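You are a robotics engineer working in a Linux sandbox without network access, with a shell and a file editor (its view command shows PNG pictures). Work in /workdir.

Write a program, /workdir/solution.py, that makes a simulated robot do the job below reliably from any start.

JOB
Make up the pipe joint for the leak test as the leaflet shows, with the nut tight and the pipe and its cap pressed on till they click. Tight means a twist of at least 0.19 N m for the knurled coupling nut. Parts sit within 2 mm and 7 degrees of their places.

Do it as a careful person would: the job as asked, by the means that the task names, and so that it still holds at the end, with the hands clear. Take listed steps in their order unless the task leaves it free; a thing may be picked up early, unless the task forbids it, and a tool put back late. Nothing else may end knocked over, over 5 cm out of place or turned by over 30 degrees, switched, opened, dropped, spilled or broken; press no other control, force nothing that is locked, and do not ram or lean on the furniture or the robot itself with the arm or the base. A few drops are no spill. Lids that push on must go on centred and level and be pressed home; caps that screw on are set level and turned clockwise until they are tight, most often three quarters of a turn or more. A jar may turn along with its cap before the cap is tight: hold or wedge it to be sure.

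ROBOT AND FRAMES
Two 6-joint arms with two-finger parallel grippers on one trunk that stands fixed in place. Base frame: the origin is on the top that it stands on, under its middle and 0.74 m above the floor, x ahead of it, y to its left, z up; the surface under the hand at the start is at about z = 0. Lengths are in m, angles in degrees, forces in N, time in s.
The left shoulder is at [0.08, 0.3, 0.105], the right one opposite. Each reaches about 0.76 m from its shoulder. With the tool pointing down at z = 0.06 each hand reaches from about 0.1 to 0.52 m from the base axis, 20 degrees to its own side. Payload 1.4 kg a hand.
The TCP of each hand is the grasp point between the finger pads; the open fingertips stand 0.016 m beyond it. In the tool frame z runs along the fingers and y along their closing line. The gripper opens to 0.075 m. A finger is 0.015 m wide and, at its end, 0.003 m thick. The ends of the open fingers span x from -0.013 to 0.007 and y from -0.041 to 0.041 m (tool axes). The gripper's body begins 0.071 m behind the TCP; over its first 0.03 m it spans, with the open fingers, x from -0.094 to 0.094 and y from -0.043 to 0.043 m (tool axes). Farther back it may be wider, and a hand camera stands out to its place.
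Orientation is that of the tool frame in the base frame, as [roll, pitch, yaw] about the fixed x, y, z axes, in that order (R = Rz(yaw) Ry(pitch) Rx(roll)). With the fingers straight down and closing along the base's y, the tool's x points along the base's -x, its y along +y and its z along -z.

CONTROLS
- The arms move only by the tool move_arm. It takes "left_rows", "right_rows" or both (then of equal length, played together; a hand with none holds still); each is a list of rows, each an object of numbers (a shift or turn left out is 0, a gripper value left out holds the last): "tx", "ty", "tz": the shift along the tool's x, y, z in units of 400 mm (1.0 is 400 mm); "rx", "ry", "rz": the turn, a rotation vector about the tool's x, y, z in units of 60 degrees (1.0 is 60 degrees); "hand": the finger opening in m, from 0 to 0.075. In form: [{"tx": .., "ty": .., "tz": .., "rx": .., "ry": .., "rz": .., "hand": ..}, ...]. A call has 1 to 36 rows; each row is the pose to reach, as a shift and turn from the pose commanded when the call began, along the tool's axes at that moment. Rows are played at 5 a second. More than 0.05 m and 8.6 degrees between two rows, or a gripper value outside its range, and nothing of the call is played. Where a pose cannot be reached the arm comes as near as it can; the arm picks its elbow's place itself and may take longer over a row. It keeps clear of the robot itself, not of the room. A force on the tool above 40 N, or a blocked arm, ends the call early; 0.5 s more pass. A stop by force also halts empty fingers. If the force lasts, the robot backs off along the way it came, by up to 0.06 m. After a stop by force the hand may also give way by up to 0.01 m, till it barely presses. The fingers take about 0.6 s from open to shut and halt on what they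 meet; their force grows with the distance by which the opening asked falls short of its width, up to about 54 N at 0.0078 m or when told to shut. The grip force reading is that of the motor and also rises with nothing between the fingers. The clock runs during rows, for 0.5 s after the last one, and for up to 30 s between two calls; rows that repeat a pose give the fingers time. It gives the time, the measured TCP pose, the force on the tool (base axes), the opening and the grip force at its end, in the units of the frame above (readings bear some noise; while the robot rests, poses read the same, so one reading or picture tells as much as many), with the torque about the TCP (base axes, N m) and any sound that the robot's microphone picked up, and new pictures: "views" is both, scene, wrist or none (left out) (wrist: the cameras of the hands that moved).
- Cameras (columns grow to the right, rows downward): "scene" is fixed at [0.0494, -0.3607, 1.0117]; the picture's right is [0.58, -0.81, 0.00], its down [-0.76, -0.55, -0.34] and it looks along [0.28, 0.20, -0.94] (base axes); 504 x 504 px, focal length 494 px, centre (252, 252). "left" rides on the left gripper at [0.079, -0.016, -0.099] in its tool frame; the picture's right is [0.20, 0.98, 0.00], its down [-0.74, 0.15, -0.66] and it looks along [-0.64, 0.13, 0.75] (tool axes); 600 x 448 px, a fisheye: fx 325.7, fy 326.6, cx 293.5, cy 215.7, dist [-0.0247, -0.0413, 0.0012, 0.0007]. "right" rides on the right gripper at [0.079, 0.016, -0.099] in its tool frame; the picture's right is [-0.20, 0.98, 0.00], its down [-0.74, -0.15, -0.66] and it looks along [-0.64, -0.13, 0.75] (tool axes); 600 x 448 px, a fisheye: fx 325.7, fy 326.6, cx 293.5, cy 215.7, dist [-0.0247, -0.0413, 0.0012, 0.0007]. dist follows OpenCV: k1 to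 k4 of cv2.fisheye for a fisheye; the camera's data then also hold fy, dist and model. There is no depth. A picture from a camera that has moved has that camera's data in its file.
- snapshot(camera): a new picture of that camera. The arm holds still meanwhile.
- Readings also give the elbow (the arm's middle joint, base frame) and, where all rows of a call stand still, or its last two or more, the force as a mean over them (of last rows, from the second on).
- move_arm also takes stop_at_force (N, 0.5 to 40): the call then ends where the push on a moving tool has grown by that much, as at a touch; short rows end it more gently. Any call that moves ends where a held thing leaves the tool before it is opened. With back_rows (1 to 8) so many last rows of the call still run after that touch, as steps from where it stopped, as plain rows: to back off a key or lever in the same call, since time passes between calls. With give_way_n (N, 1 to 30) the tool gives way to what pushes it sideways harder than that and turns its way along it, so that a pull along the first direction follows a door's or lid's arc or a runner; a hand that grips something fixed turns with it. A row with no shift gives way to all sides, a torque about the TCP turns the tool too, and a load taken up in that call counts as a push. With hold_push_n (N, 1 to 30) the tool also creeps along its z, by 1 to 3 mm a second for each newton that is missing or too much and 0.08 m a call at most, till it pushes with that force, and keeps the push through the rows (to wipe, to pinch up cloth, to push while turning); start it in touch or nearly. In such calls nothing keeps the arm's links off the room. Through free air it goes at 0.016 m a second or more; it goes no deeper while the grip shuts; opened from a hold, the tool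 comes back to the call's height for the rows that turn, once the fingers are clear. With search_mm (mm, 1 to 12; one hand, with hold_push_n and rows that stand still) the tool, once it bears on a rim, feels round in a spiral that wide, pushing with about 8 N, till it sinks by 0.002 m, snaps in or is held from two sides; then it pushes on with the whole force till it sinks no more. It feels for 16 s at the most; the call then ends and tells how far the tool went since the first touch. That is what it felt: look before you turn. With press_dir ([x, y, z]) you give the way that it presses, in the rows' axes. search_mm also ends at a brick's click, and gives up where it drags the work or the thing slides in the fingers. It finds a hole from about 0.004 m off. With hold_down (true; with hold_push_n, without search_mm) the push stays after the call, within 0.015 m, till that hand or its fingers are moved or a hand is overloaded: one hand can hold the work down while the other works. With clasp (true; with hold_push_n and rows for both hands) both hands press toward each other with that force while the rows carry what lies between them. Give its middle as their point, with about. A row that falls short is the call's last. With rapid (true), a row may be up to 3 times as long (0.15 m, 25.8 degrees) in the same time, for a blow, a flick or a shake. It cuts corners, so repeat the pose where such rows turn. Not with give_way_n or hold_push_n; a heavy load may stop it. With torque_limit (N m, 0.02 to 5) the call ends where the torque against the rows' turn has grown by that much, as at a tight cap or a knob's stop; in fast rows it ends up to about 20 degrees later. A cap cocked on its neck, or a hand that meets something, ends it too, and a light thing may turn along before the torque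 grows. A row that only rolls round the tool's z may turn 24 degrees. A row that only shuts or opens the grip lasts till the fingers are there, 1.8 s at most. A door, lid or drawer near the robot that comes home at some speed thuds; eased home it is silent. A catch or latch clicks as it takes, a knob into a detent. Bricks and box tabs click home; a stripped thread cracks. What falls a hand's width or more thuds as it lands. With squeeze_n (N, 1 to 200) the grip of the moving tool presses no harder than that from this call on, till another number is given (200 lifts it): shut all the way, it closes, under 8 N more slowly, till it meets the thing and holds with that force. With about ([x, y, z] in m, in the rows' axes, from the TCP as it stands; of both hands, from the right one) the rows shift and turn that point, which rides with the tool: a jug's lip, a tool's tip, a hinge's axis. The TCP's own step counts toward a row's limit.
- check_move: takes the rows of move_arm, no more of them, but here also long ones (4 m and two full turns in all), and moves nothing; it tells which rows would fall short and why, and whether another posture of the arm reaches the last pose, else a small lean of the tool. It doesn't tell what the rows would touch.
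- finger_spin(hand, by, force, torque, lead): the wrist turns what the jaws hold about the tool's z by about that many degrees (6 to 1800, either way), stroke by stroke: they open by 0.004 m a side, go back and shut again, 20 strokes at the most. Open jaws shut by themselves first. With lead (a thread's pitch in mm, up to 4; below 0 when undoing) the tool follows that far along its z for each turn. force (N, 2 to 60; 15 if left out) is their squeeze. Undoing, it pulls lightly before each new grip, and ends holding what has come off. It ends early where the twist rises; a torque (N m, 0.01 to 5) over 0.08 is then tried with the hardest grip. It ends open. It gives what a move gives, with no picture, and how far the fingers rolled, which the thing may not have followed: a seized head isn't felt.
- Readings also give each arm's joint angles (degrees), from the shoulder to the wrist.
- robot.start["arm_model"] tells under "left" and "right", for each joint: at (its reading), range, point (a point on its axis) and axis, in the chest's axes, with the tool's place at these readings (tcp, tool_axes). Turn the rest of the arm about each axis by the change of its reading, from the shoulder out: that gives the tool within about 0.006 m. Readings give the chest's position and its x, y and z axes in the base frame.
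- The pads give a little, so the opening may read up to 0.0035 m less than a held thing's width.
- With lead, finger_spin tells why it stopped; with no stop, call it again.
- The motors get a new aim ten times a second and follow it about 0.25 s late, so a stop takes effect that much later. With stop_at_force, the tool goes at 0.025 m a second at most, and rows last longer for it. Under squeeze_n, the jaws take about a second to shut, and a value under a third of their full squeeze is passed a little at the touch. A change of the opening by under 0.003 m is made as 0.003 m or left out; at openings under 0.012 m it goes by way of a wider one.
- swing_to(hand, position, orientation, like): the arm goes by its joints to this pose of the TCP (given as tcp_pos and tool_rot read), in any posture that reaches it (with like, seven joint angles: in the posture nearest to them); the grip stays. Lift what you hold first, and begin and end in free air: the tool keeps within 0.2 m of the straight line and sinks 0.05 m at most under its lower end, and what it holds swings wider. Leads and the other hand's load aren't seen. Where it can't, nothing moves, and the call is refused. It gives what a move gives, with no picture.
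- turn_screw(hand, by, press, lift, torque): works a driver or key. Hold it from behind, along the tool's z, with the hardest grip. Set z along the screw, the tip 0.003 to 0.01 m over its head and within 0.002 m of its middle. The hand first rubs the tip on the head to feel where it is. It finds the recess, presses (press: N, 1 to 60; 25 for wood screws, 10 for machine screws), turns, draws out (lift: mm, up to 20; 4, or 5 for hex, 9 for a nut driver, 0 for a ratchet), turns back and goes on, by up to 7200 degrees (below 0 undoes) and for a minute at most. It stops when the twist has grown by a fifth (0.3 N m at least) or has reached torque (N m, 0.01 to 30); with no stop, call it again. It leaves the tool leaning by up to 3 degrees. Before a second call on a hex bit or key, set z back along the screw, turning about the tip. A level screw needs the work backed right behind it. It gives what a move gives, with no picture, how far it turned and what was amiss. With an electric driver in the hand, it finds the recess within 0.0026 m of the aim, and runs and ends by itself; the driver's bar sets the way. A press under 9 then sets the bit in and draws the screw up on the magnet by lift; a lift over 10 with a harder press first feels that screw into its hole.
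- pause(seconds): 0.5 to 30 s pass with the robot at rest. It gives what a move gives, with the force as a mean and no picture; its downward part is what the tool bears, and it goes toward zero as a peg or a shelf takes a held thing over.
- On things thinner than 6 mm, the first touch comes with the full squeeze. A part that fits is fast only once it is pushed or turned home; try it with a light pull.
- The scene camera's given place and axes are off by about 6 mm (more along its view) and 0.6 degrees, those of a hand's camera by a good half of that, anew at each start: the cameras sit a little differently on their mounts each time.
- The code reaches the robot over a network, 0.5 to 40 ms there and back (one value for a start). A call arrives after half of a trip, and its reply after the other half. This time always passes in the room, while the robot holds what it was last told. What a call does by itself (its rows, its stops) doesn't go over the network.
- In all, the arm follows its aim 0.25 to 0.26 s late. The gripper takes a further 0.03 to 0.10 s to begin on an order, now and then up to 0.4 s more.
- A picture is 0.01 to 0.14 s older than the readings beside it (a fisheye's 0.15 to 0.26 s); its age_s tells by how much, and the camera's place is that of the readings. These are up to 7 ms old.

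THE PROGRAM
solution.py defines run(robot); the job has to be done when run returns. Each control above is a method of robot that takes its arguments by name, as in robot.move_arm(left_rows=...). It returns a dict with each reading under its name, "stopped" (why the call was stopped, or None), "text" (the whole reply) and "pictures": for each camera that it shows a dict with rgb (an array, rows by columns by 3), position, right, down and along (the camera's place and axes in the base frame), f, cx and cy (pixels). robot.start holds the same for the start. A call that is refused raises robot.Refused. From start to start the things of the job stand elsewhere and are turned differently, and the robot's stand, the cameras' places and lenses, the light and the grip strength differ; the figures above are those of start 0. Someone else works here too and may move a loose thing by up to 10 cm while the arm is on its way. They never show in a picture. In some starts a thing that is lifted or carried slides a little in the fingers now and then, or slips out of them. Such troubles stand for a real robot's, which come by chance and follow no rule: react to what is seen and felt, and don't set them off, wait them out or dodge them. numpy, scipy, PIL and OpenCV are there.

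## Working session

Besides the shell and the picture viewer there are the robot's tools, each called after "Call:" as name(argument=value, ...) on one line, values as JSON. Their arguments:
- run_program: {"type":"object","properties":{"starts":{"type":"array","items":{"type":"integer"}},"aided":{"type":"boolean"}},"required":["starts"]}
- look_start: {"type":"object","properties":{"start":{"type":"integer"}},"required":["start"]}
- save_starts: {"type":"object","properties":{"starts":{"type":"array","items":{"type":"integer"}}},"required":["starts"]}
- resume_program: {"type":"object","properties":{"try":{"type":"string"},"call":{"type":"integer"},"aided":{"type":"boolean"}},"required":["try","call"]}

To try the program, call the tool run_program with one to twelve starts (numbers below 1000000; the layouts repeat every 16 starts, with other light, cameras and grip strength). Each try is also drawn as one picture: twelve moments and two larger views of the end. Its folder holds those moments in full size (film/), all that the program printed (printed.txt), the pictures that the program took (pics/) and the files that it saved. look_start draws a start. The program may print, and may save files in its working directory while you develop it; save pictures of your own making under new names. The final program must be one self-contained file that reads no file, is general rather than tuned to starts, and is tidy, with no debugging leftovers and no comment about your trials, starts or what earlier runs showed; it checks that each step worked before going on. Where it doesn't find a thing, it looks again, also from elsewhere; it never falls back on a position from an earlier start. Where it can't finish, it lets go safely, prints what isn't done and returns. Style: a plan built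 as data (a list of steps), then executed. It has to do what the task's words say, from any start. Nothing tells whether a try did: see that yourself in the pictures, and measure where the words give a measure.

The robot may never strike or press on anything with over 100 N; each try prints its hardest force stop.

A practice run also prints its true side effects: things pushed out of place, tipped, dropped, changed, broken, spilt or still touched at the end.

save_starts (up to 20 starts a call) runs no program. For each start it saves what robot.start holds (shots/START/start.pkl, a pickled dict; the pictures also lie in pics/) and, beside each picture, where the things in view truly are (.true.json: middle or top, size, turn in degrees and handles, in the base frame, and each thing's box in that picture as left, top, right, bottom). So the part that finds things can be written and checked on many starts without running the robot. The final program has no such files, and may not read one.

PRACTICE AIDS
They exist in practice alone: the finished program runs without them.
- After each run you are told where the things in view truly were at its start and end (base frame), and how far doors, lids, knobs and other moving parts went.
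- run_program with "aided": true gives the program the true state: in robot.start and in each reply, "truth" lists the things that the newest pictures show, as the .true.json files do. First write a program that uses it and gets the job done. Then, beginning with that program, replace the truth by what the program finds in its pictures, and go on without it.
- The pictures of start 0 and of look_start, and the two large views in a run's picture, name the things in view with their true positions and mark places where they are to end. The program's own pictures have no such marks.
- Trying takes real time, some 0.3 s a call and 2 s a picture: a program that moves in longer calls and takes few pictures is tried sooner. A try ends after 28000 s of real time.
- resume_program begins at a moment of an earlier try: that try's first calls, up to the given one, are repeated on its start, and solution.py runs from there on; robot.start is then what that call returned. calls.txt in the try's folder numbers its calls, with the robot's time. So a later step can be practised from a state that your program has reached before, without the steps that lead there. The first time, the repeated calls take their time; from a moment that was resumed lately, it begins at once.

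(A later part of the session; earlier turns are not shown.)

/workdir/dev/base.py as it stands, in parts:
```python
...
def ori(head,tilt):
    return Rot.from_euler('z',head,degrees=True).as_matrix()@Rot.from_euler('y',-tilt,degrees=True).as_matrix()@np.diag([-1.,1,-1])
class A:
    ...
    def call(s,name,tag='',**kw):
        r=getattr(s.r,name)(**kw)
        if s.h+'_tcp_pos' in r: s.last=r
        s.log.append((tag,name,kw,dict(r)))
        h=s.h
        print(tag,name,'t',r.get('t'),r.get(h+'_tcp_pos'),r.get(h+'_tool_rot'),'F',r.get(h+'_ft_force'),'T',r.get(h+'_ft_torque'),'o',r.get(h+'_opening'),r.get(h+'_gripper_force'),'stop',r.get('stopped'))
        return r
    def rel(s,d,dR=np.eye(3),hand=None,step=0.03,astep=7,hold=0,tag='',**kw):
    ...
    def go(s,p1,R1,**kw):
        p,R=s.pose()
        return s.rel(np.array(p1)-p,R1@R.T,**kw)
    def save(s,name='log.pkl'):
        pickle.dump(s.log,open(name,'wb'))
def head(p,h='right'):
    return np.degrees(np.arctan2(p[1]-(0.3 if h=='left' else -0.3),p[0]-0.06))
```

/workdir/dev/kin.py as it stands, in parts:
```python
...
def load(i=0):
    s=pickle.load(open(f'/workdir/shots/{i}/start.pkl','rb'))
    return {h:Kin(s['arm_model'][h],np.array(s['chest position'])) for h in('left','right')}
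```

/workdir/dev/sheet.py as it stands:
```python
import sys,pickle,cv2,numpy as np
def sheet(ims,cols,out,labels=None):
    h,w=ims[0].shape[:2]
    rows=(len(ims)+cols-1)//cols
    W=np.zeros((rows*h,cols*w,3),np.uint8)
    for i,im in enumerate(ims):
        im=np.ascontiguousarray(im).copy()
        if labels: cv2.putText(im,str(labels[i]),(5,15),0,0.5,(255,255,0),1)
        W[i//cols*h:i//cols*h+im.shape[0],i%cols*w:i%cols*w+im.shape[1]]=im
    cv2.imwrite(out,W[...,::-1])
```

View /tmp/a.png

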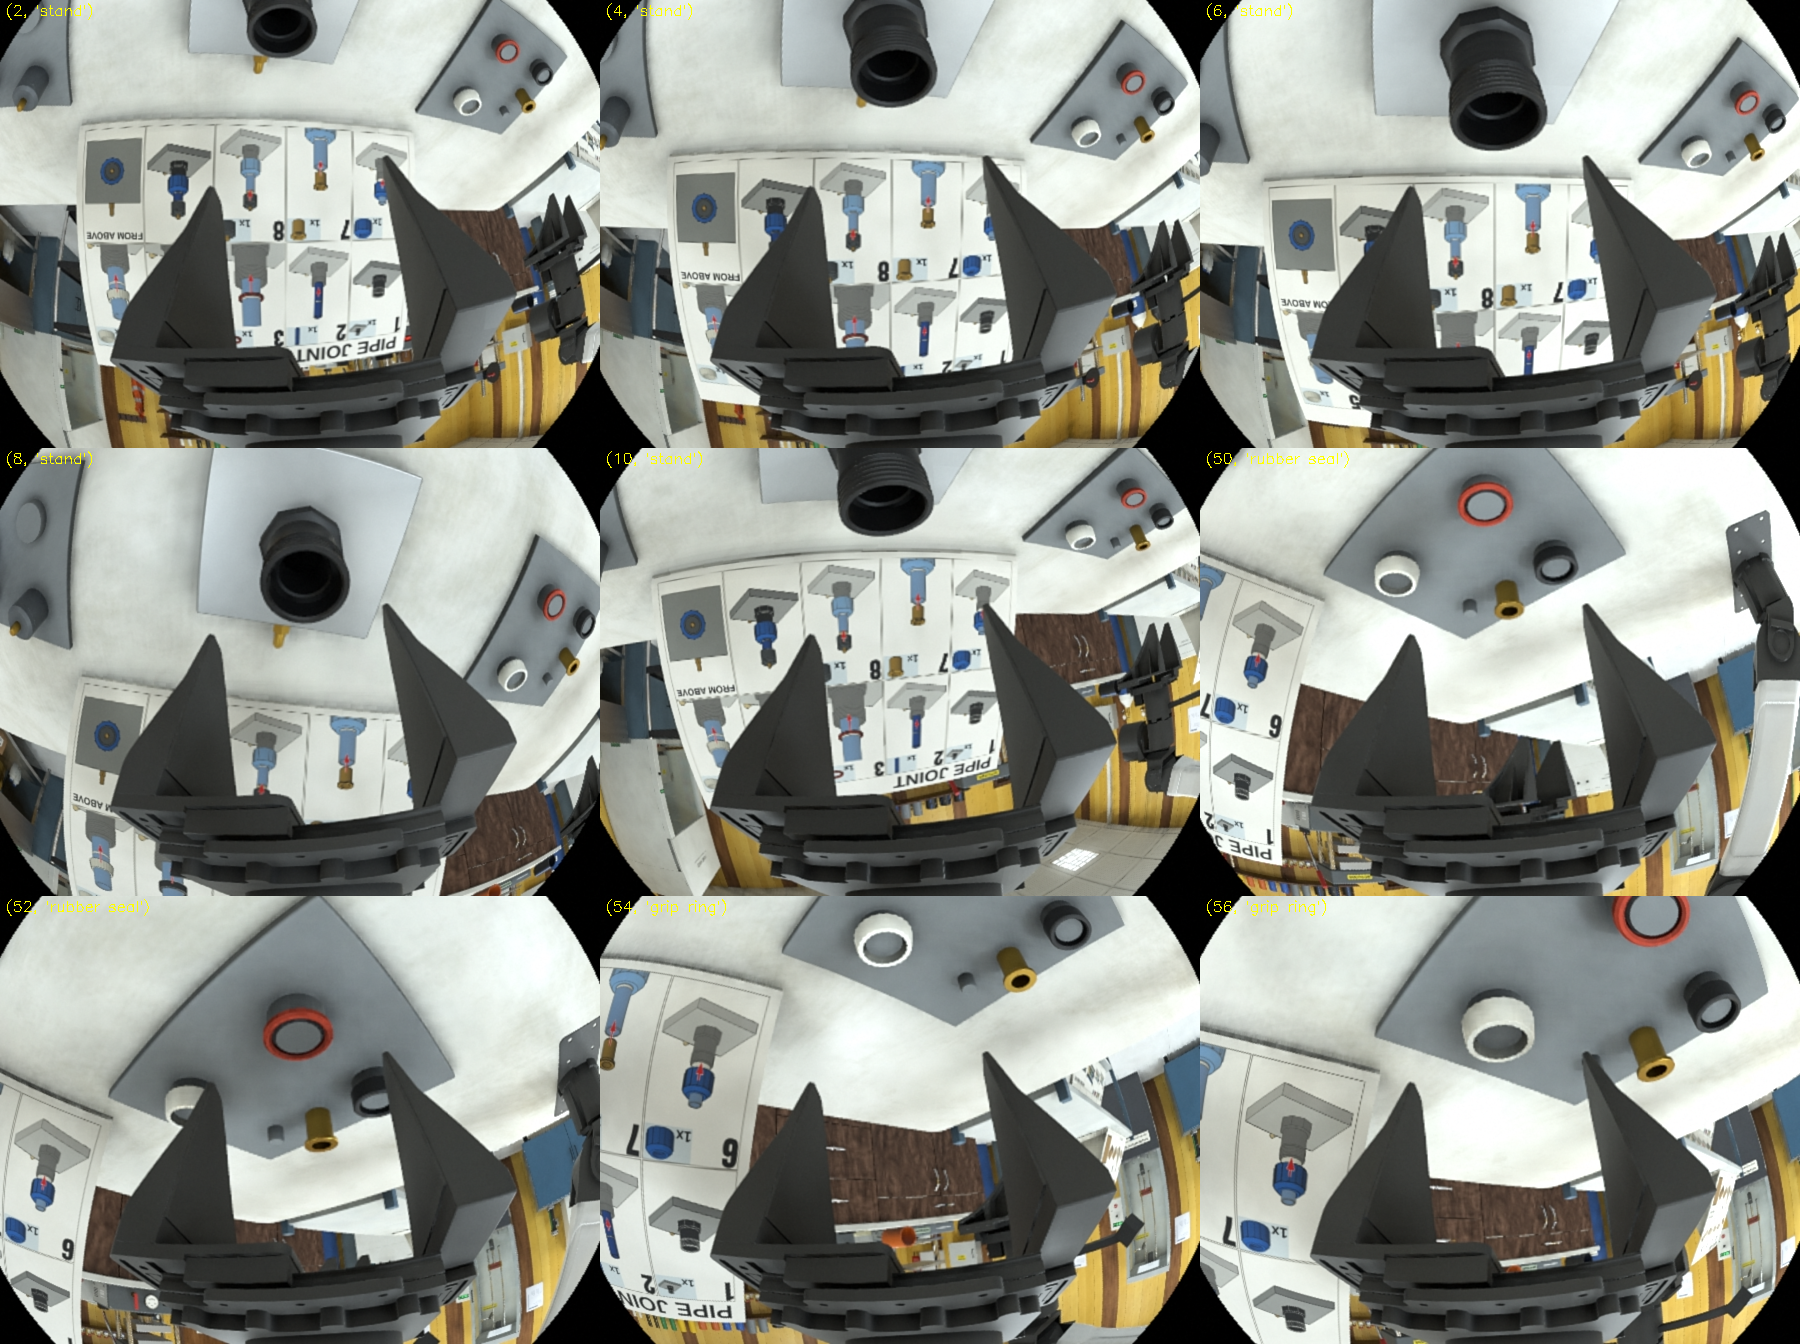

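View /tmp/b.png

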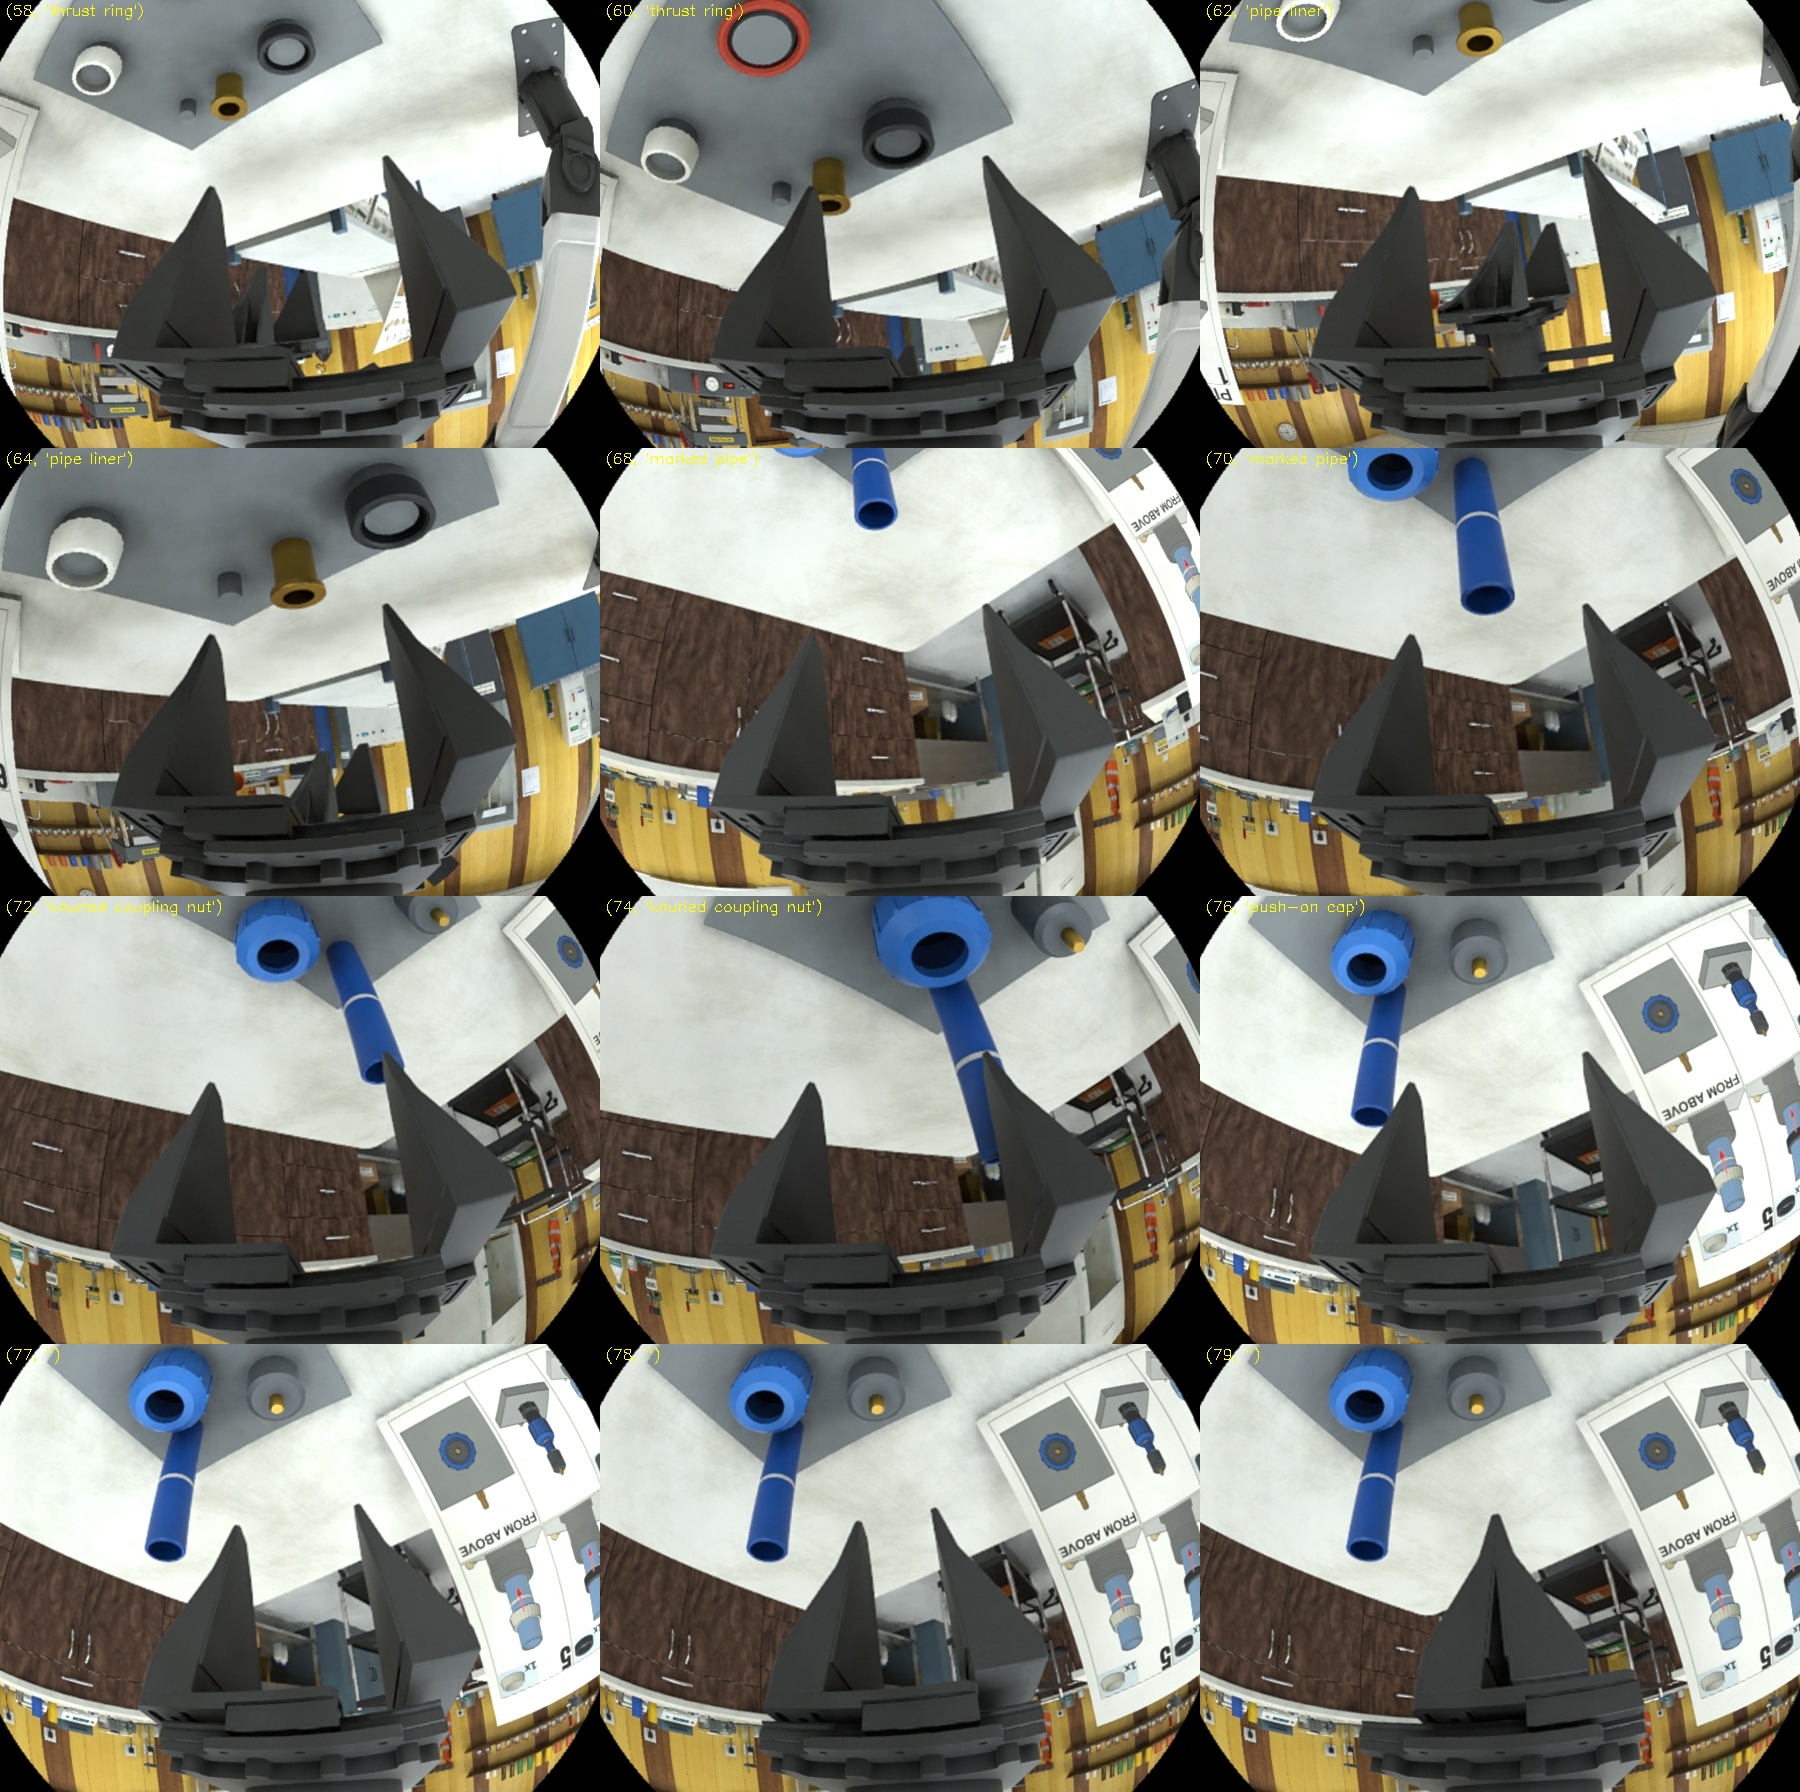

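```bash
cd /workdir/dev; cat > cam.py <<'E'
import numpy as np, cv2
from scipy.spatial.transform import Rotation as Rot
class Cam:
    def __init__(s,pic):
        s.rgb=np.asarray(pic['rgb']); s.p=np.array(pic['position'],float)
        s.R=Rot.from_matrix(np.array([pic['right'],pic['down'],pic['along']],float).T).as_matrix()
        s.f=np.array([pic['f'],pic.get('fy',pic['f'])]); s.c=np.array([pic['cx'],pic['cy']],float)
        s.k=np.array(pic['dist']) if pic.get('model')=='fisheye' else None
    def pc(s,X):
        if s.k is None: return X[...,:2]/X[...,2:]*s.f+s.c
        r=np.maximum(np.hypot(X[...,0],X[...,1]),1e-12); th=np.arctan2(r,X[...,2]); t2=th*th; k=s.k
        d=th*(1+t2*(k[0]+t2*(k[1]+t2*(k[2]+t2*k[3]))))
        return X[...,:2]*(d/r)[...,None]*s.f+s.c
    def project(s,P): return s.pc((np.asarray(P,float)-s.p)@s.R)
    def rayc(s,uv):
        m=(np.asarray(uv,float)-s.c)/s.f
        if s.k is None:
            v=np.concatenate([m,np.ones(m.shape[:-1]+(1,))],-1); return v/np.linalg.norm(v,axis=-1,keepdims=True)
        d=np.maximum(np.linalg.norm(m,axis=-1),1e-12); th=d.copy(); k=s.k
        for _ in range(12):
            t2=th*th; th=np.minimum(d/(1+t2*(k[0]+t2*(k[1]+t2*(k[2]+t2*k[3])))),1.45)
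        return np.concatenate([m*(np.sin(th)/d)[...,None],np.cos(th)[...,None]],-1)
    def ray(s,uv): return s.rayc(uv)@s.R.T
    def on_plane(s,uv,z):
        d=s.ray(uv); return s.p+d*((z-s.p[2])/d[...,2])[...,None]
def circ(c,r,n=60):
    a=np.linspace(0,2*np.pi,n); return np.array(c)+r*np.c_[np.cos(a),np.sin(a),0*a]
def draw(im,uv,col=(0,255,0),k=1):
    for u in uv:
        if np.all(np.abs(u)<5000): cv2.circle(im,tuple(np.round(((u+.5)*k-.5)*16).astype(int)),8,col,-1,cv2.LINE_AA,4)
def rect(c,sx,sy,yaw,z,n=30):
    a=np.radians(yaw);R=np.array([[np.cos(a),-np.sin(a)],[np.sin(a),np.cos(a)]])
    C=np.array([[-1,-1],[1,-1],[1,1],[-1,1],[-1,-1]])*[sx/2,sy/2]
    P=np.vstack([np.linspace(C[i],C[i+1],n) for i in range(4)])@R.T+np.array(c[:2])
    return np.c_[P,np.full(len(P),z)]
E
python3 - <<'E'
from sheet import *
from cam import *
L=pickle.load(open('../runs/003_start3/log.pkl','rb'))
ims=[]
for i in (4,8,52,56,64,76):
    r=L[i][3];c=Cam(r['pictures']['right']);im=c.rgb.copy()
    for t in r['truth']:
        if 'board' in t['name']: draw(im,c.project(rect(t['centre'],.17,.19,t['yaw'],.008)))
        elif 'stand' in t['name']:
            draw(im,c.project(rect(t['centre'],.13,.13,t['yaw'],.02)));draw(im,c.project(circ(t['centre'][:2]+[.085],.021)))
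        elif 'leaf' not in t['name']: draw(im,c.project(circ(t['centre'][:2]+[t['foot_top_z'][1]],t['size'][0]/2)))
    p=np.array(r['right_tcp_pos']);R=Rot.from_euler('xyz',r['right_tool_rot'],degrees=True).as_matrix()
    draw(im,c.project(p+np.array([[x,y,.016] for x in(-.013,-.003,.007) for y in (-.0375,.0375)])@R.T),(255,0,0))
    print(((c.p-p)@R).round(4),(R.T@c.R).T.round(4).tolist())
    ims.append(im[:300])
sheet(ims,3,'/tmp/a.png')
E
```

```text
[ 0.0802  0.0169 -0.0982] [[-0.2041, 0.979, 0.0005], [-0.7385, -0.1536, -0.6565], [-0.6426, -0.1343, 0.7543]]
[ 0.0795  0.0172 -0.0981] [[-0.2039, 0.979, 0.0004], [-0.7391, -0.1537, -0.6558], [-0.642, -0.134, 0.7549]]
[ 0.0794  0.0167 -0.098 ] [[-0.2029, 0.9792, -0.0023], [-0.7386, -0.1546, -0.6562], [-0.6429, -0.1315, 0.7546]]
[ 0.0799  0.017  -0.098 ] [[-0.2034, 0.9791, -0.0016], [-0.7386, -0.1545, -0.6562], [-0.6427, -0.1323, 0.7546]]
[ 0.0801  0.0172 -0.0982] [[-0.2041, 0.979, -0.0001], [-0.7382, -0.1539, -0.6568], [-0.643, -0.134, 0.7541]]
[ 0.0798  0.0164 -0.0981] [[-0.2023, 0.9793, 0.0008], [-0.7397, -0.1523, -0.6555], [-0.6418, -0.1332, 0.7552]]
```

View /tmp/a.png

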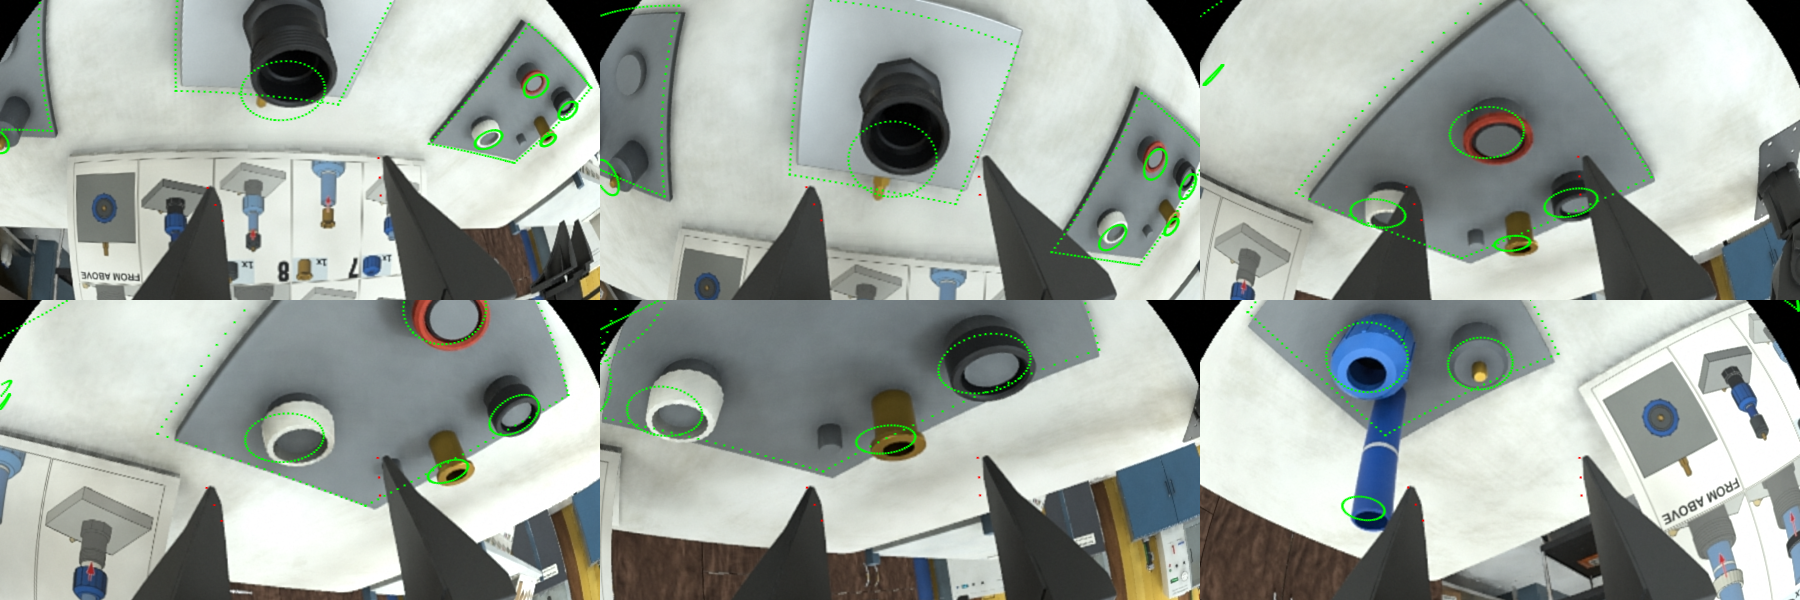

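```bash
cd /workdir/dev; python3 - <<'E'
from sheet import *
L=pickle.load(open('../runs/003_start3/log.pkl','rb'))
ims=[]
for i,u,v,g in ((6,295,80,.5),(8,303,115,.5),(52,298,135,1),(56,298,130,1),(64,388,62,.6),(64,298,125,1),(74,332,62,1),(76,278,62,.8)):
    im=L[i][3]['pictures']['right']['rgb']
    w=70 if i in (6,8,74) else 50
    c=cv2.getRectSubPix(im,(2*w,2*w),(u,v))
    c=(255*(c/255.)**g).astype(np.uint8)
    ims.append(cv2.resize(c,(420,420),interpolation=cv2.INTER_CUBIC))
sheet(ims,4,'/tmp/a.png')
E
```

```text
(no output)
```

View /tmp/a.png

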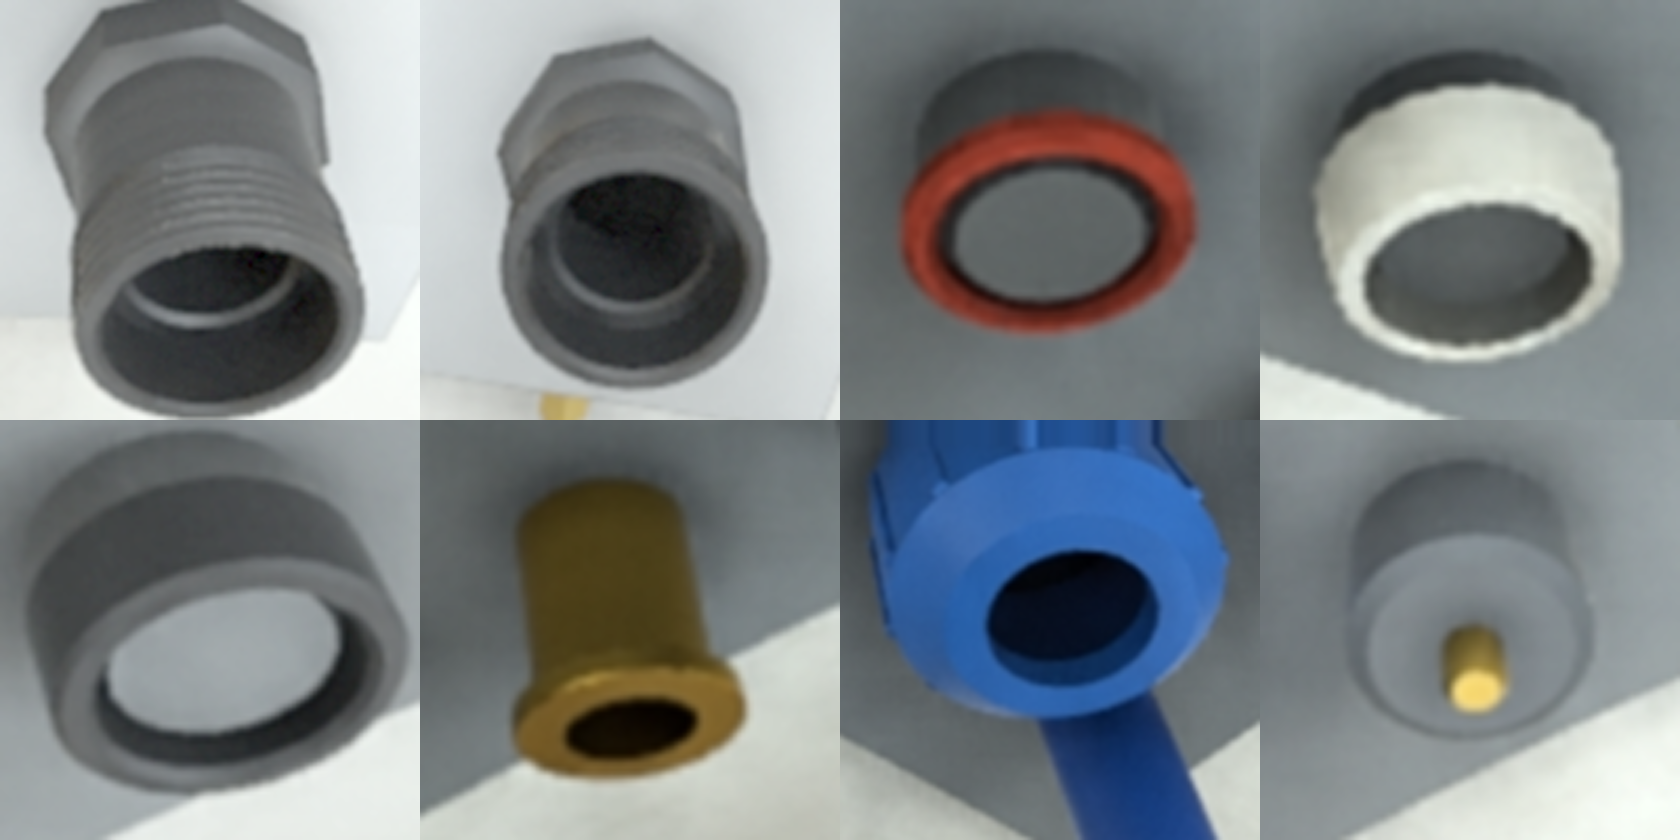

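```bash
cd /workdir; cat dev/base.py > solution.py; cat >> solution.py <<'E'
def run(robot):
    a=A(robot)
    T={t['name']:np.array(t['centre']) for t in robot.start['truth']}
    a.rel([0,0,0.07],Rot.from_euler('y',-15,degrees=True).as_matrix())
    S=T['fitting stand']
    def look(c,back,z,t,dh=0,tag='',side=0):
        h=head(c)+dh
        u=np.array([np.cos(np.radians(h)),np.sin(np.radians(h))])
        p=np.r_[c[:2]-back*u+side*np.array([-u[1],u[0]]),z]
        r=a.go(p,ori(h,t),tag=tag,hold=1,views='wrist')
        for t in r['truth']: T[t['name']]=np.array(t['centre'])
    look(S,0.08,0.19,15,tag='stand')
    look(S,0.05,0.15,10,tag='stand')
    look(S,0.0,0.12,0,tag='stand')
    look(S,0.0,0.12,25,tag='stand')
    look(S,0.04,0.11,25,tag='stand')
    look(S,0.0,0.12,25,tag='stand')
    look(S,0.0,0.12,25,tag='stand',side=0.02)
    look(S,0.0,0.12,25,tag='stand')
    look(S,0.0,0.12,25,tag='stand',side=-0.02)
    look(S,0.0,0.12,25,tag='stand')
    look(S,0.0,0.125,10,dh=50,tag='stand')
    look(S,0.0,0.125,10,dh=-50,tag='stand')
    look(S,0.08,0.10,50,tag='stand')
    look(S,0.05,0.15,20,tag='stand')
    B=T['ring board']
    look(B,0.1,0.14,15,tag='rb')
    for n,t in (('rubber seal',20),('grip ring',25),('thrust ring',20),('pipe liner',30)):
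        look(T[n],0.03,0.07,t-5,tag=n)
        look(T[n],0.0,0.058,t,tag=n)
        look(T[n],0.02,0.065,45,tag=n)
    look(B,0.1,0.15,15,tag='rb')
    look(S,0.05,0.18,20,tag='stand')
    C=T['coupling board']
    look(C,0.1,0.17,15,tag='cb')
    look(C,0.1,0.10,20,tag='cb')
    look(C,0.1,0.075,40,tag='cb')
    look(C,0.1,0.08,10,dh=-30,tag='cb')
    look(C,0.1,0.08,10,dh=30,tag='cb')
    look(C,0.07,0.16,15,tag='cb')
    look(T['marked pipe'],0.0,0.165,25,tag='cb')
    look(S,0.05,0.18,20,tag='stand')
    # the right gripper, seen by the left camera
    b=A(robot,'left'); b.last=a.last; b.log=a.log
    b.go([0.3,0.1,0.17],ori(-80,45))
    b.go([0.3,0.02,0.17],ori(-85,45),views='wrist',tag='Lview')
    a.last=b.last
    for h,o in ((0,0.075),(0,0.0),(45,0.04),(90,0.04),(90,0.075),(-45,0.04)):
        a.go([0.28,-0.08,0.13],ori(h,0),hand=o,hold=2,views='wrist',tag='fing')
        b.call('snapshot','Lview',camera='left')
    a.save()
E
```

```text
(no output)
```

Call:
run_program(starts=[1,7,10], aided=true)

```text
start 1: the program ran to its end; ended at 77 s after 52 calls; force stops 0; side effects: none; picture: runs/004_start1/film.png
truly, at the start (base frame, m): fitting stand middle [0.38, -0.2, 0.043], turned -90.0 degrees; rubber seal middle [0.35, 0.04, 0.023], turned -90.0 degrees; thrust ring middle [0.35, 0.12, 0.022], turned -90.0 degrees; grip ring middle [0.44, 0.04, 0.023], turned -90.0 degrees; pipe liner middle [0.407, 0.112, 0.022], turned -146.0 degrees; marked pipe middle [0.424, -0.535, 0.068], turned -95.0 degrees; knurled coupling nut middle [0.342, -0.452, 0.029], turned -95.0 degrees; push-on cap middle [0.345, -0.526, 0.031], turned 75.0 degrees; coupling board middle [0.378, -0.491, 0.014], turned -95.0 degrees; ring board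 middle [0.395, 0.08, 0.012], turned -90.0 degrees
truly, at the end (base frame, m): fitting stand middle [0.38, -0.2, 0.043], turned -90.0 degrees; rubber seal middle [0.35, 0.04, 0.023], turned -90.0 degrees; thrust ring middle [0.35, 0.12, 0.022], turned -90.0 degrees; grip ring middle [0.44, 0.04, 0.023], turned -90.0 degrees; pipe liner middle [0.407, 0.112, 0.022], turned -146.0 degrees; marked pipe middle [0.424, -0.535, 0.068], turned -95.0 degrees; knurled coupling nut middle [0.342, -0.452, 0.029], turned -95.0 degrees; push-on cap middle [0.345, -0.526, 0.031], turned 75.0 degrees; ring board middle [0.395, 0.08, 0.012], turned -90.0 degrees; pipe joint leaflet middle [0.614, -0.18, 0.133], turned -89.0 degrees; coupling board middle [0.378, -0.491, 0.014], turned -95.0 degrees
top None
cb move_arm t 49.4 [0.2896, -0.4396, 0.1684] [-180.0, 15.0, 149.2] F [-2.6, 0.2, -0.9] T [-0.01, 0.03, -0.03] o 0.075 0.0 stop None
cb move_arm t 50.7 [0.2939, -0.4399, 0.0987] [179.7, 19.6, 148.7] F [1.1, -1.5, 3.0] T [0.0, 0.0, 0.02] o 0.075 0.1 stop None
cb move_arm t 52.0 [0.2921, -0.4382, 0.0769] [179.8, 39.9, 149.0] F [0.6, -1.0, 0.6] T [0.05, 0.05, 0.0] o 0.075 0.1 stop None
cb move_arm t 54.2 [0.3276, -0.4061, 0.0798] [-179.7, 11.0, 118.6] F [-2.3, 0.4, -0.6] T [-0.05, -0.04, -0.02] o 0.075 0.0 stop None
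cb move_arm t 56.7 [0.2801, -0.4874, 0.0791] [179.6, 9.9, 179.3] F [-0.4, -0.4, 0.2] T [0.03, 0.0, 0.02] o 0.075 0.2 stop None
cb move_arm t 58.5 [0.3173, -0.4562, 0.1585] [179.5, 14.7, 148.7] F [2.2, -1.9, 1.1] T [0.09, 0.01, 0.06] o 0.075 0.0 stop None
cb move_arm t 60.2 [0.4246, -0.5336, 0.1675] [-179.7, 25.3, 147.4] F [-1.7, 1.1, -1.3] T [-0.01, -0.02, -0.01] o 0.075 0.1 stop None
stand move_arm t 63.3 [0.3331, -0.2175, 0.1779] [179.8, 19.9, -162.9] F [-2.7, -1.1, -3.6] T [0.01, -0.07, 0.03] o 0.075 0.0 stop None
 move_arm t 66.5 [0.3018, 0.1021, 0.1689] [-179.6, 44.9, 100.8] F [2.1, -0.5, 1.8] T [0.08, 0.07, 0.05] o 0.075 0.1 stop None
Lview move_arm t 67.6 [0.2961, 0.019, 0.171] [-179.9, 44.9, 94.6] F [-2.0, 2.6, -2.7] T [-0.04, 0.0, -0.05] o 0.075 0.1 stop None
fing move_arm t 69.7 [0.2809, -0.0813, 0.1317] [-179.7, 0.6, 179.9] F [-1.3, -1.3, -1.2] T [0.01, 0.0, 0.02] o 0.075 0.1 stop None
Lview snapshot t None None None F None T None o None None stop None
fing move_arm t 70.9 [0.28, -0.0791, 0.1299] [180.0, -0.3, 179.9] F [-1.1, -0.1, 0.4] T [-0.03, -0.01, 0.03] o 0.0 41.5 stop None
Lview snapshot t None None None F None T None o None None stop None
fing move_arm t 72.0 [0.2794, -0.0791, 0.1302] [179.8, -0.3, -170.2] F [-0.5, -1.0, 0.5] T [0.02, 0.02, -0.02] o 0.04 0.0 stop None
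Lview snapshot t None None None F None T None o None None stop None
fing move_arm t 72.8 [0.2794, -0.079, 0.1302] [179.8, -0.3, -170.2] F [-1.1, -0.1, -0.7] T [0.04, 0.02, 0.02] o 0.04 0.1 stop None
Lview snapshot t None None None F None T None o None None stop None
fing move_arm t 74.1 [0.2793, -0.0789, 0.1302] [179.7, -0.3, -170.1] F [0.1, -0.1, 0.4] T [-0.02, -0.01, -0.05] o 0.075 0.1 stop None
Lview snapshot t None None None F None T None o None None stop None
fing move_arm t 76.7 [0.2799, -0.0785, 0.1295] [-179.8, -0.1, 135.5] F [1.1, 1.3, 0.8] T [0.0, 0.01, 0.05] o 0.04 0.1 stop None
Lview snapshot t None None None F None T None o None None stop None

start 7: the program ran to its end; ended at 75 s after 52 calls; force stops 0; side effects: none; picture: runs/004_start7/film.png
truly, at the start (base frame, m): fitting stand middle [0.33, -0.2, 0.043], turned -90.0 degrees; rubber seal middle [0.3, 0.04, 0.023], turned -90.0 degrees; thrust ring middle [0.3, 0.12, 0.022], turned -90.0 degrees; grip ring middle [0.39, 0.04, 0.023], turned -90.0 degrees; pipe liner middle [0.364, 0.087, 0.022], turned -6.0 degrees; marked pipe middle [0.405, -0.516, 0.068], turned -86.0 degrees; knurled coupling nut middle [0.315, -0.521, 0.029], turned -86.0 degrees; push-on cap middle [0.399, -0.436, 0.031], turned -86.0 degrees; coupling board middle [0.352, -0.48, 0.014], turned -86.0 degrees; ring board middle [0.345, 0.08, 0.012], turned -90.0 degrees
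truly, at the end (base frame, m): fitting stand middle [0.33, -0.2, 0.043], turned -90.0 degrees; rubber seal middle [0.3, 0.04, 0.023], turned -90.0 degrees; thrust ring middle [0.3, 0.12, 0.022], turned -90.0 degrees; grip ring middle [0.39, 0.04, 0.023], turned -90.0 degrees; pipe liner middle [0.364, 0.087, 0.022], turned -6.0 degrees; marked pipe middle [0.405, -0.516, 0.068], turned -86.0 degrees; knurled coupling nut middle [0.315, -0.521, 0.029], turned -86.0 degrees; push-on cap middle [0.399, -0.436, 0.031], turned -86.0 degrees; ring board middle [0.345, 0.08, 0.012], turned -90.0 degrees; pipe joint leaflet middle [0.567, -0.164, 0.133], turned -89.0 degrees; coupling board middle [0.352, -0.48, 0.014], turned -86.0 degrees
49.0 [0.2643, -0.4249, 0.1684] [180.0, 14.3, 148.5] F [-1.1, 0.5, -1.1] T [0.0, 0.0, 0.02] o 0.0749 0.1 stop None
cb move_arm t 50.3 [0.2672, -0.4296, 0.1012] [179.9, 20.1, 148.3] F [1.6, 0.5, 1.1] T [-0.01, 0.05, -0.01] o 0.0749 0.0 stop None
cb move_arm t 51.6 [0.2669, -0.4288, 0.0765] [179.9, 39.9, 148.3] F [0.7, -0.7, 0.1] T [-0.02, 0.01, 0.03] o 0.0749 0.1 stop None
cb move_arm t 53.8 [0.3037, -0.3933, 0.0759] [180.0, 10.8, 118.1] F [-1.8, 0.5, -0.8] T [-0.04, -0.03, 0.02] o 0.0749 0.0 stop None
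cb move_arm t 56.3 [0.252, -0.477, 0.0806] [179.6, 9.6, 178.4] F [-0.6, 2.0, -1.0] T [-0.04, -0.01, -0.02] o 0.0749 0.1 stop None
cb move_arm t 58.0 [0.2932, -0.4423, 0.1585] [179.7, 14.8, 148.4] F [0.2, 0.2, -1.4] T [-0.01, -0.04, 0.02] o 0.0749 0.1 stop None
cb move_arm t 59.7 [0.4047, -0.5152, 0.1679] [-180.0, 25.1, 148.1] F [-1.8, 1.7, -1.5] T [0.03, 0.06, 0.0] o 0.0749 0.1 stop None
stand move_arm t 62.6 [0.2857, -0.218, 0.178] [-179.8, 19.8, -159.9] F [0.4, -0.7, 0.1] T [-0.01, 0.01, 0.0] o 0.0749 0.1 stop None
 move_arm t 65.8 [0.3022, 0.1028, 0.1691] [-179.8, 44.7, 100.8] F [3.4, -0.3, 3.1] T [0.06, 0.08, -0.01] o 0.0749 0.1 stop None
Lview move_arm t 66.9 [0.2952, 0.0176, 0.1706] [179.7, 45.2, 93.8] F [-2.8, 2.9, -2.0] T [0.01, 0.04, -0.07] o 0.0749 0.0 stop None
fing move_arm t 68.8 [0.282, -0.0823, 0.1322] [-180.0, 0.3, -179.9] F [-1.5, -2.4, -0.7] T [-0.03, -0.06, 0.03] o 0.0749 0.1 stop None
Lview snapshot t None None None F None T None o None None stop None
fing move_arm t 70.0 [0.2801, -0.0792, 0.1312] [179.8, 0.0, -179.8] F [-0.2, -1.1, 0.3] T [-0.03, -0.01, 0.0] o 0.0 43.6 stop None
Lview snapshot t None None None F None T None o None None stop None
fing move_arm t 70.9 [0.2787, -0.0793, 0.1293] [-179.9, -0.1, -173.7] F [-0.2, -1.3, -0.7] T [0.0, 0.02, -0.04] o 0.0399 0.1 stop None
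Lview snapshot t None None None F None T None o None None stop None
fing move_arm t 71.6 [0.2787, -0.0793, 0.1293] [-179.9, -0.1, -173.7] F [-1.1, -0.5, -1.3] T [-0.04, 0.0, -0.03] o 0.0399 0.1 stop None
Lview snapshot t None None None F None T None o None None stop None
fing move_arm t 72.9 [0.2789, -0.0792, 0.1292] [180.0, 0.0, -173.6] F [-0.2, -1.2, -0.4] T [0.02, 0.03, -0.05] o 0.0749 0.0 stop None
Lview snapshot t None None None F None T None o None None stop None
fing move_arm t 75.4 [0.2778, -0.0795, 0.1279] [-179.6, -0.1, 136.2] F [1.9, 1.3, 1.1] T [0.01, -0.02, 0.05] o 0.0399 0.2 stop None
Lview snapshot t None None None F None T None o None None stop None

start 10: the program ran to its end; ended at 77 s after 52 calls; force stops 0; side effects: none; picture: runs/004_start10/film.png
truly, at the start (base frame, m): fitting stand middle [0.38, -0.2, 0.043], turned -90.0 degrees; rubber seal middle [0.35, 0.04, 0.023], turned -90.0 degrees; thrust ring middle [0.387, 0.127, 0.014], turned -35.0 degrees; grip ring middle [0.44, 0.04, 0.023], turned -90.0 degrees; pipe liner middle [0.44, 0.12, 0.022], turned -90.0 degrees; marked pipe middle [0.445, -0.52, 0.068], turned -90.0 degrees; knurled coupling nut middle [0.338, -0.498, 0.029], turned -12.0 degrees; push-on cap middle [0.445, -0.44, 0.031], turned -90.0 degrees; coupling board middle [0.395, -0.48, 0.014], turned -90.0 degrees; ring board middle [0.395, 0.08, 0.012], turned -90.0 degrees
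truly, at the end (base frame, m): fitting stand middle [0.38, -0.2, 0.043], turned -90.0 degrees; rubber seal middle [0.373, 0.072, 0.023], turned -93.0 degrees; grip ring middle [0.47, 0.064, 0.024], turned -128.0 degrees; marked pipe middle [0.445, -0.52, 0.068], turned -90.0 degrees; knurled coupling nut middle [0.338, -0.498, 0.029], turned -12.0 degrees; push-on cap middle [0.445, -0.44, 0.031], turned -90.0 degrees; ring board middle [0.42, 0.11, 0.012], turned -93.0 degrees; pipe joint leaflet middle [0.628, -0.161, 0.133], turned -90.0 degrees; coupling board middle [0.395, -0.48, 0.014], turned -90.0 degrees
 t 50.0 [0.3071, -0.4306, 0.1698] [179.8, 15.4, 152.3] F [-1.2, 0.7, -1.4] T [-0.03, 0.01, 0.03] o 0.075 0.1 stop None
cb move_arm t 51.4 [0.3066, -0.4336, 0.1008] [179.9, 19.4, 151.8] F [-0.1, -0.2, -0.1] T [0.02, 0.04, 0.03] o 0.075 0.0 stop None
cb move_arm t 52.7 [0.3064, -0.4337, 0.0741] [179.5, 39.8, 150.9] F [2.0, -1.8, 0.4] T [0.03, 0.02, 0.05] o 0.075 0.1 stop None
cb move_arm t 54.6 [0.3413, -0.3966, 0.0797] [-179.9, 11.0, 121.7] F [-1.1, 1.1, 0.0] T [-0.03, -0.02, -0.02] o 0.075 0.1 stop None
cb move_arm t 57.2 [0.2964, -0.481, 0.0799] [-180.0, 10.0, -178.4] F [-0.4, 1.4, -0.5] T [-0.02, -0.02, 0.0] o 0.075 0.0 stop None
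cb move_arm t 58.9 [0.3317, -0.448, 0.1579] [179.4, 14.4, 151.7] F [-1.6, 0.5, -0.8] T [-0.01, -0.01, -0.02] o 0.075 0.1 stop None
cb move_arm t 60.7 [0.4473, -0.5194, 0.1697] [-179.8, 25.7, 150.5] F [-4.0, 2.2, -1.7] T [0.04, -0.05, 0.06] o 0.075 0.2 stop None
stand move_arm t 63.6 [0.3347, -0.2158, 0.1789] [179.7, 19.9, -163.0] F [2.0, -0.1, 1.7] T [0.02, -0.04, 0.0] o 0.075 0.0 stop None
 move_arm t 66.8 [0.3013, 0.1012, 0.1699] [-179.8, 44.5, 101.2] F [-0.6, 1.5, -1.0] T [0.07, 0.03, -0.02] o 0.075 0.1 stop None
Lview move_arm t 67.9 [0.2955, 0.0207, 0.1695] [-180.0, 45.2, 94.1] F [-2.1, 1.3, -1.6] T [0.03, 0.06, -0.02] o 0.075 0.1 stop None
fing move_arm t 70.1 [0.2777, -0.0811, 0.1306] [-179.8, 0.2, -179.9] F [-1.3, -2.5, -1.2] T [0.01, 0.01, -0.04] o 0.075 0.1 stop None
Lview snapshot t None None None F None T None o None None stop None
fing move_arm t 71.3 [0.2791, -0.0795, 0.1294] [179.8, -0.3, -180.0] F [-1.6, -0.9, -1.0] T [-0.01, -0.01, 0.02] o 0.0 39.3 stop None
Lview snapshot t None None None F None T None o None None stop None
fing move_arm t 72.5 [0.2804, -0.0795, 0.1297] [179.9, -0.2, -166.2] F [-0.8, -1.8, -2.3] T [0.02, -0.01, -0.01] o 0.04 0.1 stop None
Lview snapshot t None None None F None T None o None None stop None
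fing move_arm t 73.3 [0.2804, -0.0795, 0.1298] [179.9, -0.2, -166.2] F [-1.2, -2.3, -1.1] T [0.03, -0.01, -0.04] o 0.04 0.1 stop None
Lview snapshot t None None None F None T None o None None stop None
fing move_arm t 74.6 [0.2807, -0.0796, 0.1299] [179.9, -0.2, -166.3] F [-0.9, -0.2, -0.1] T [0.0, 0.0, 0.01] o 0.075 0.1 stop None
Lview snapshot t None None None F None T None o None None stop None
fing move_arm t 77.4 [0.2794, -0.0792, 0.1291] [-179.4, -0.1, 135.4] F [0.3, 2.2, -2.0] T [0.02, 0.01, -0.04] o 0.04 0.0 stop None
Lview snapshot t None None None F None T None o None None stop None
```

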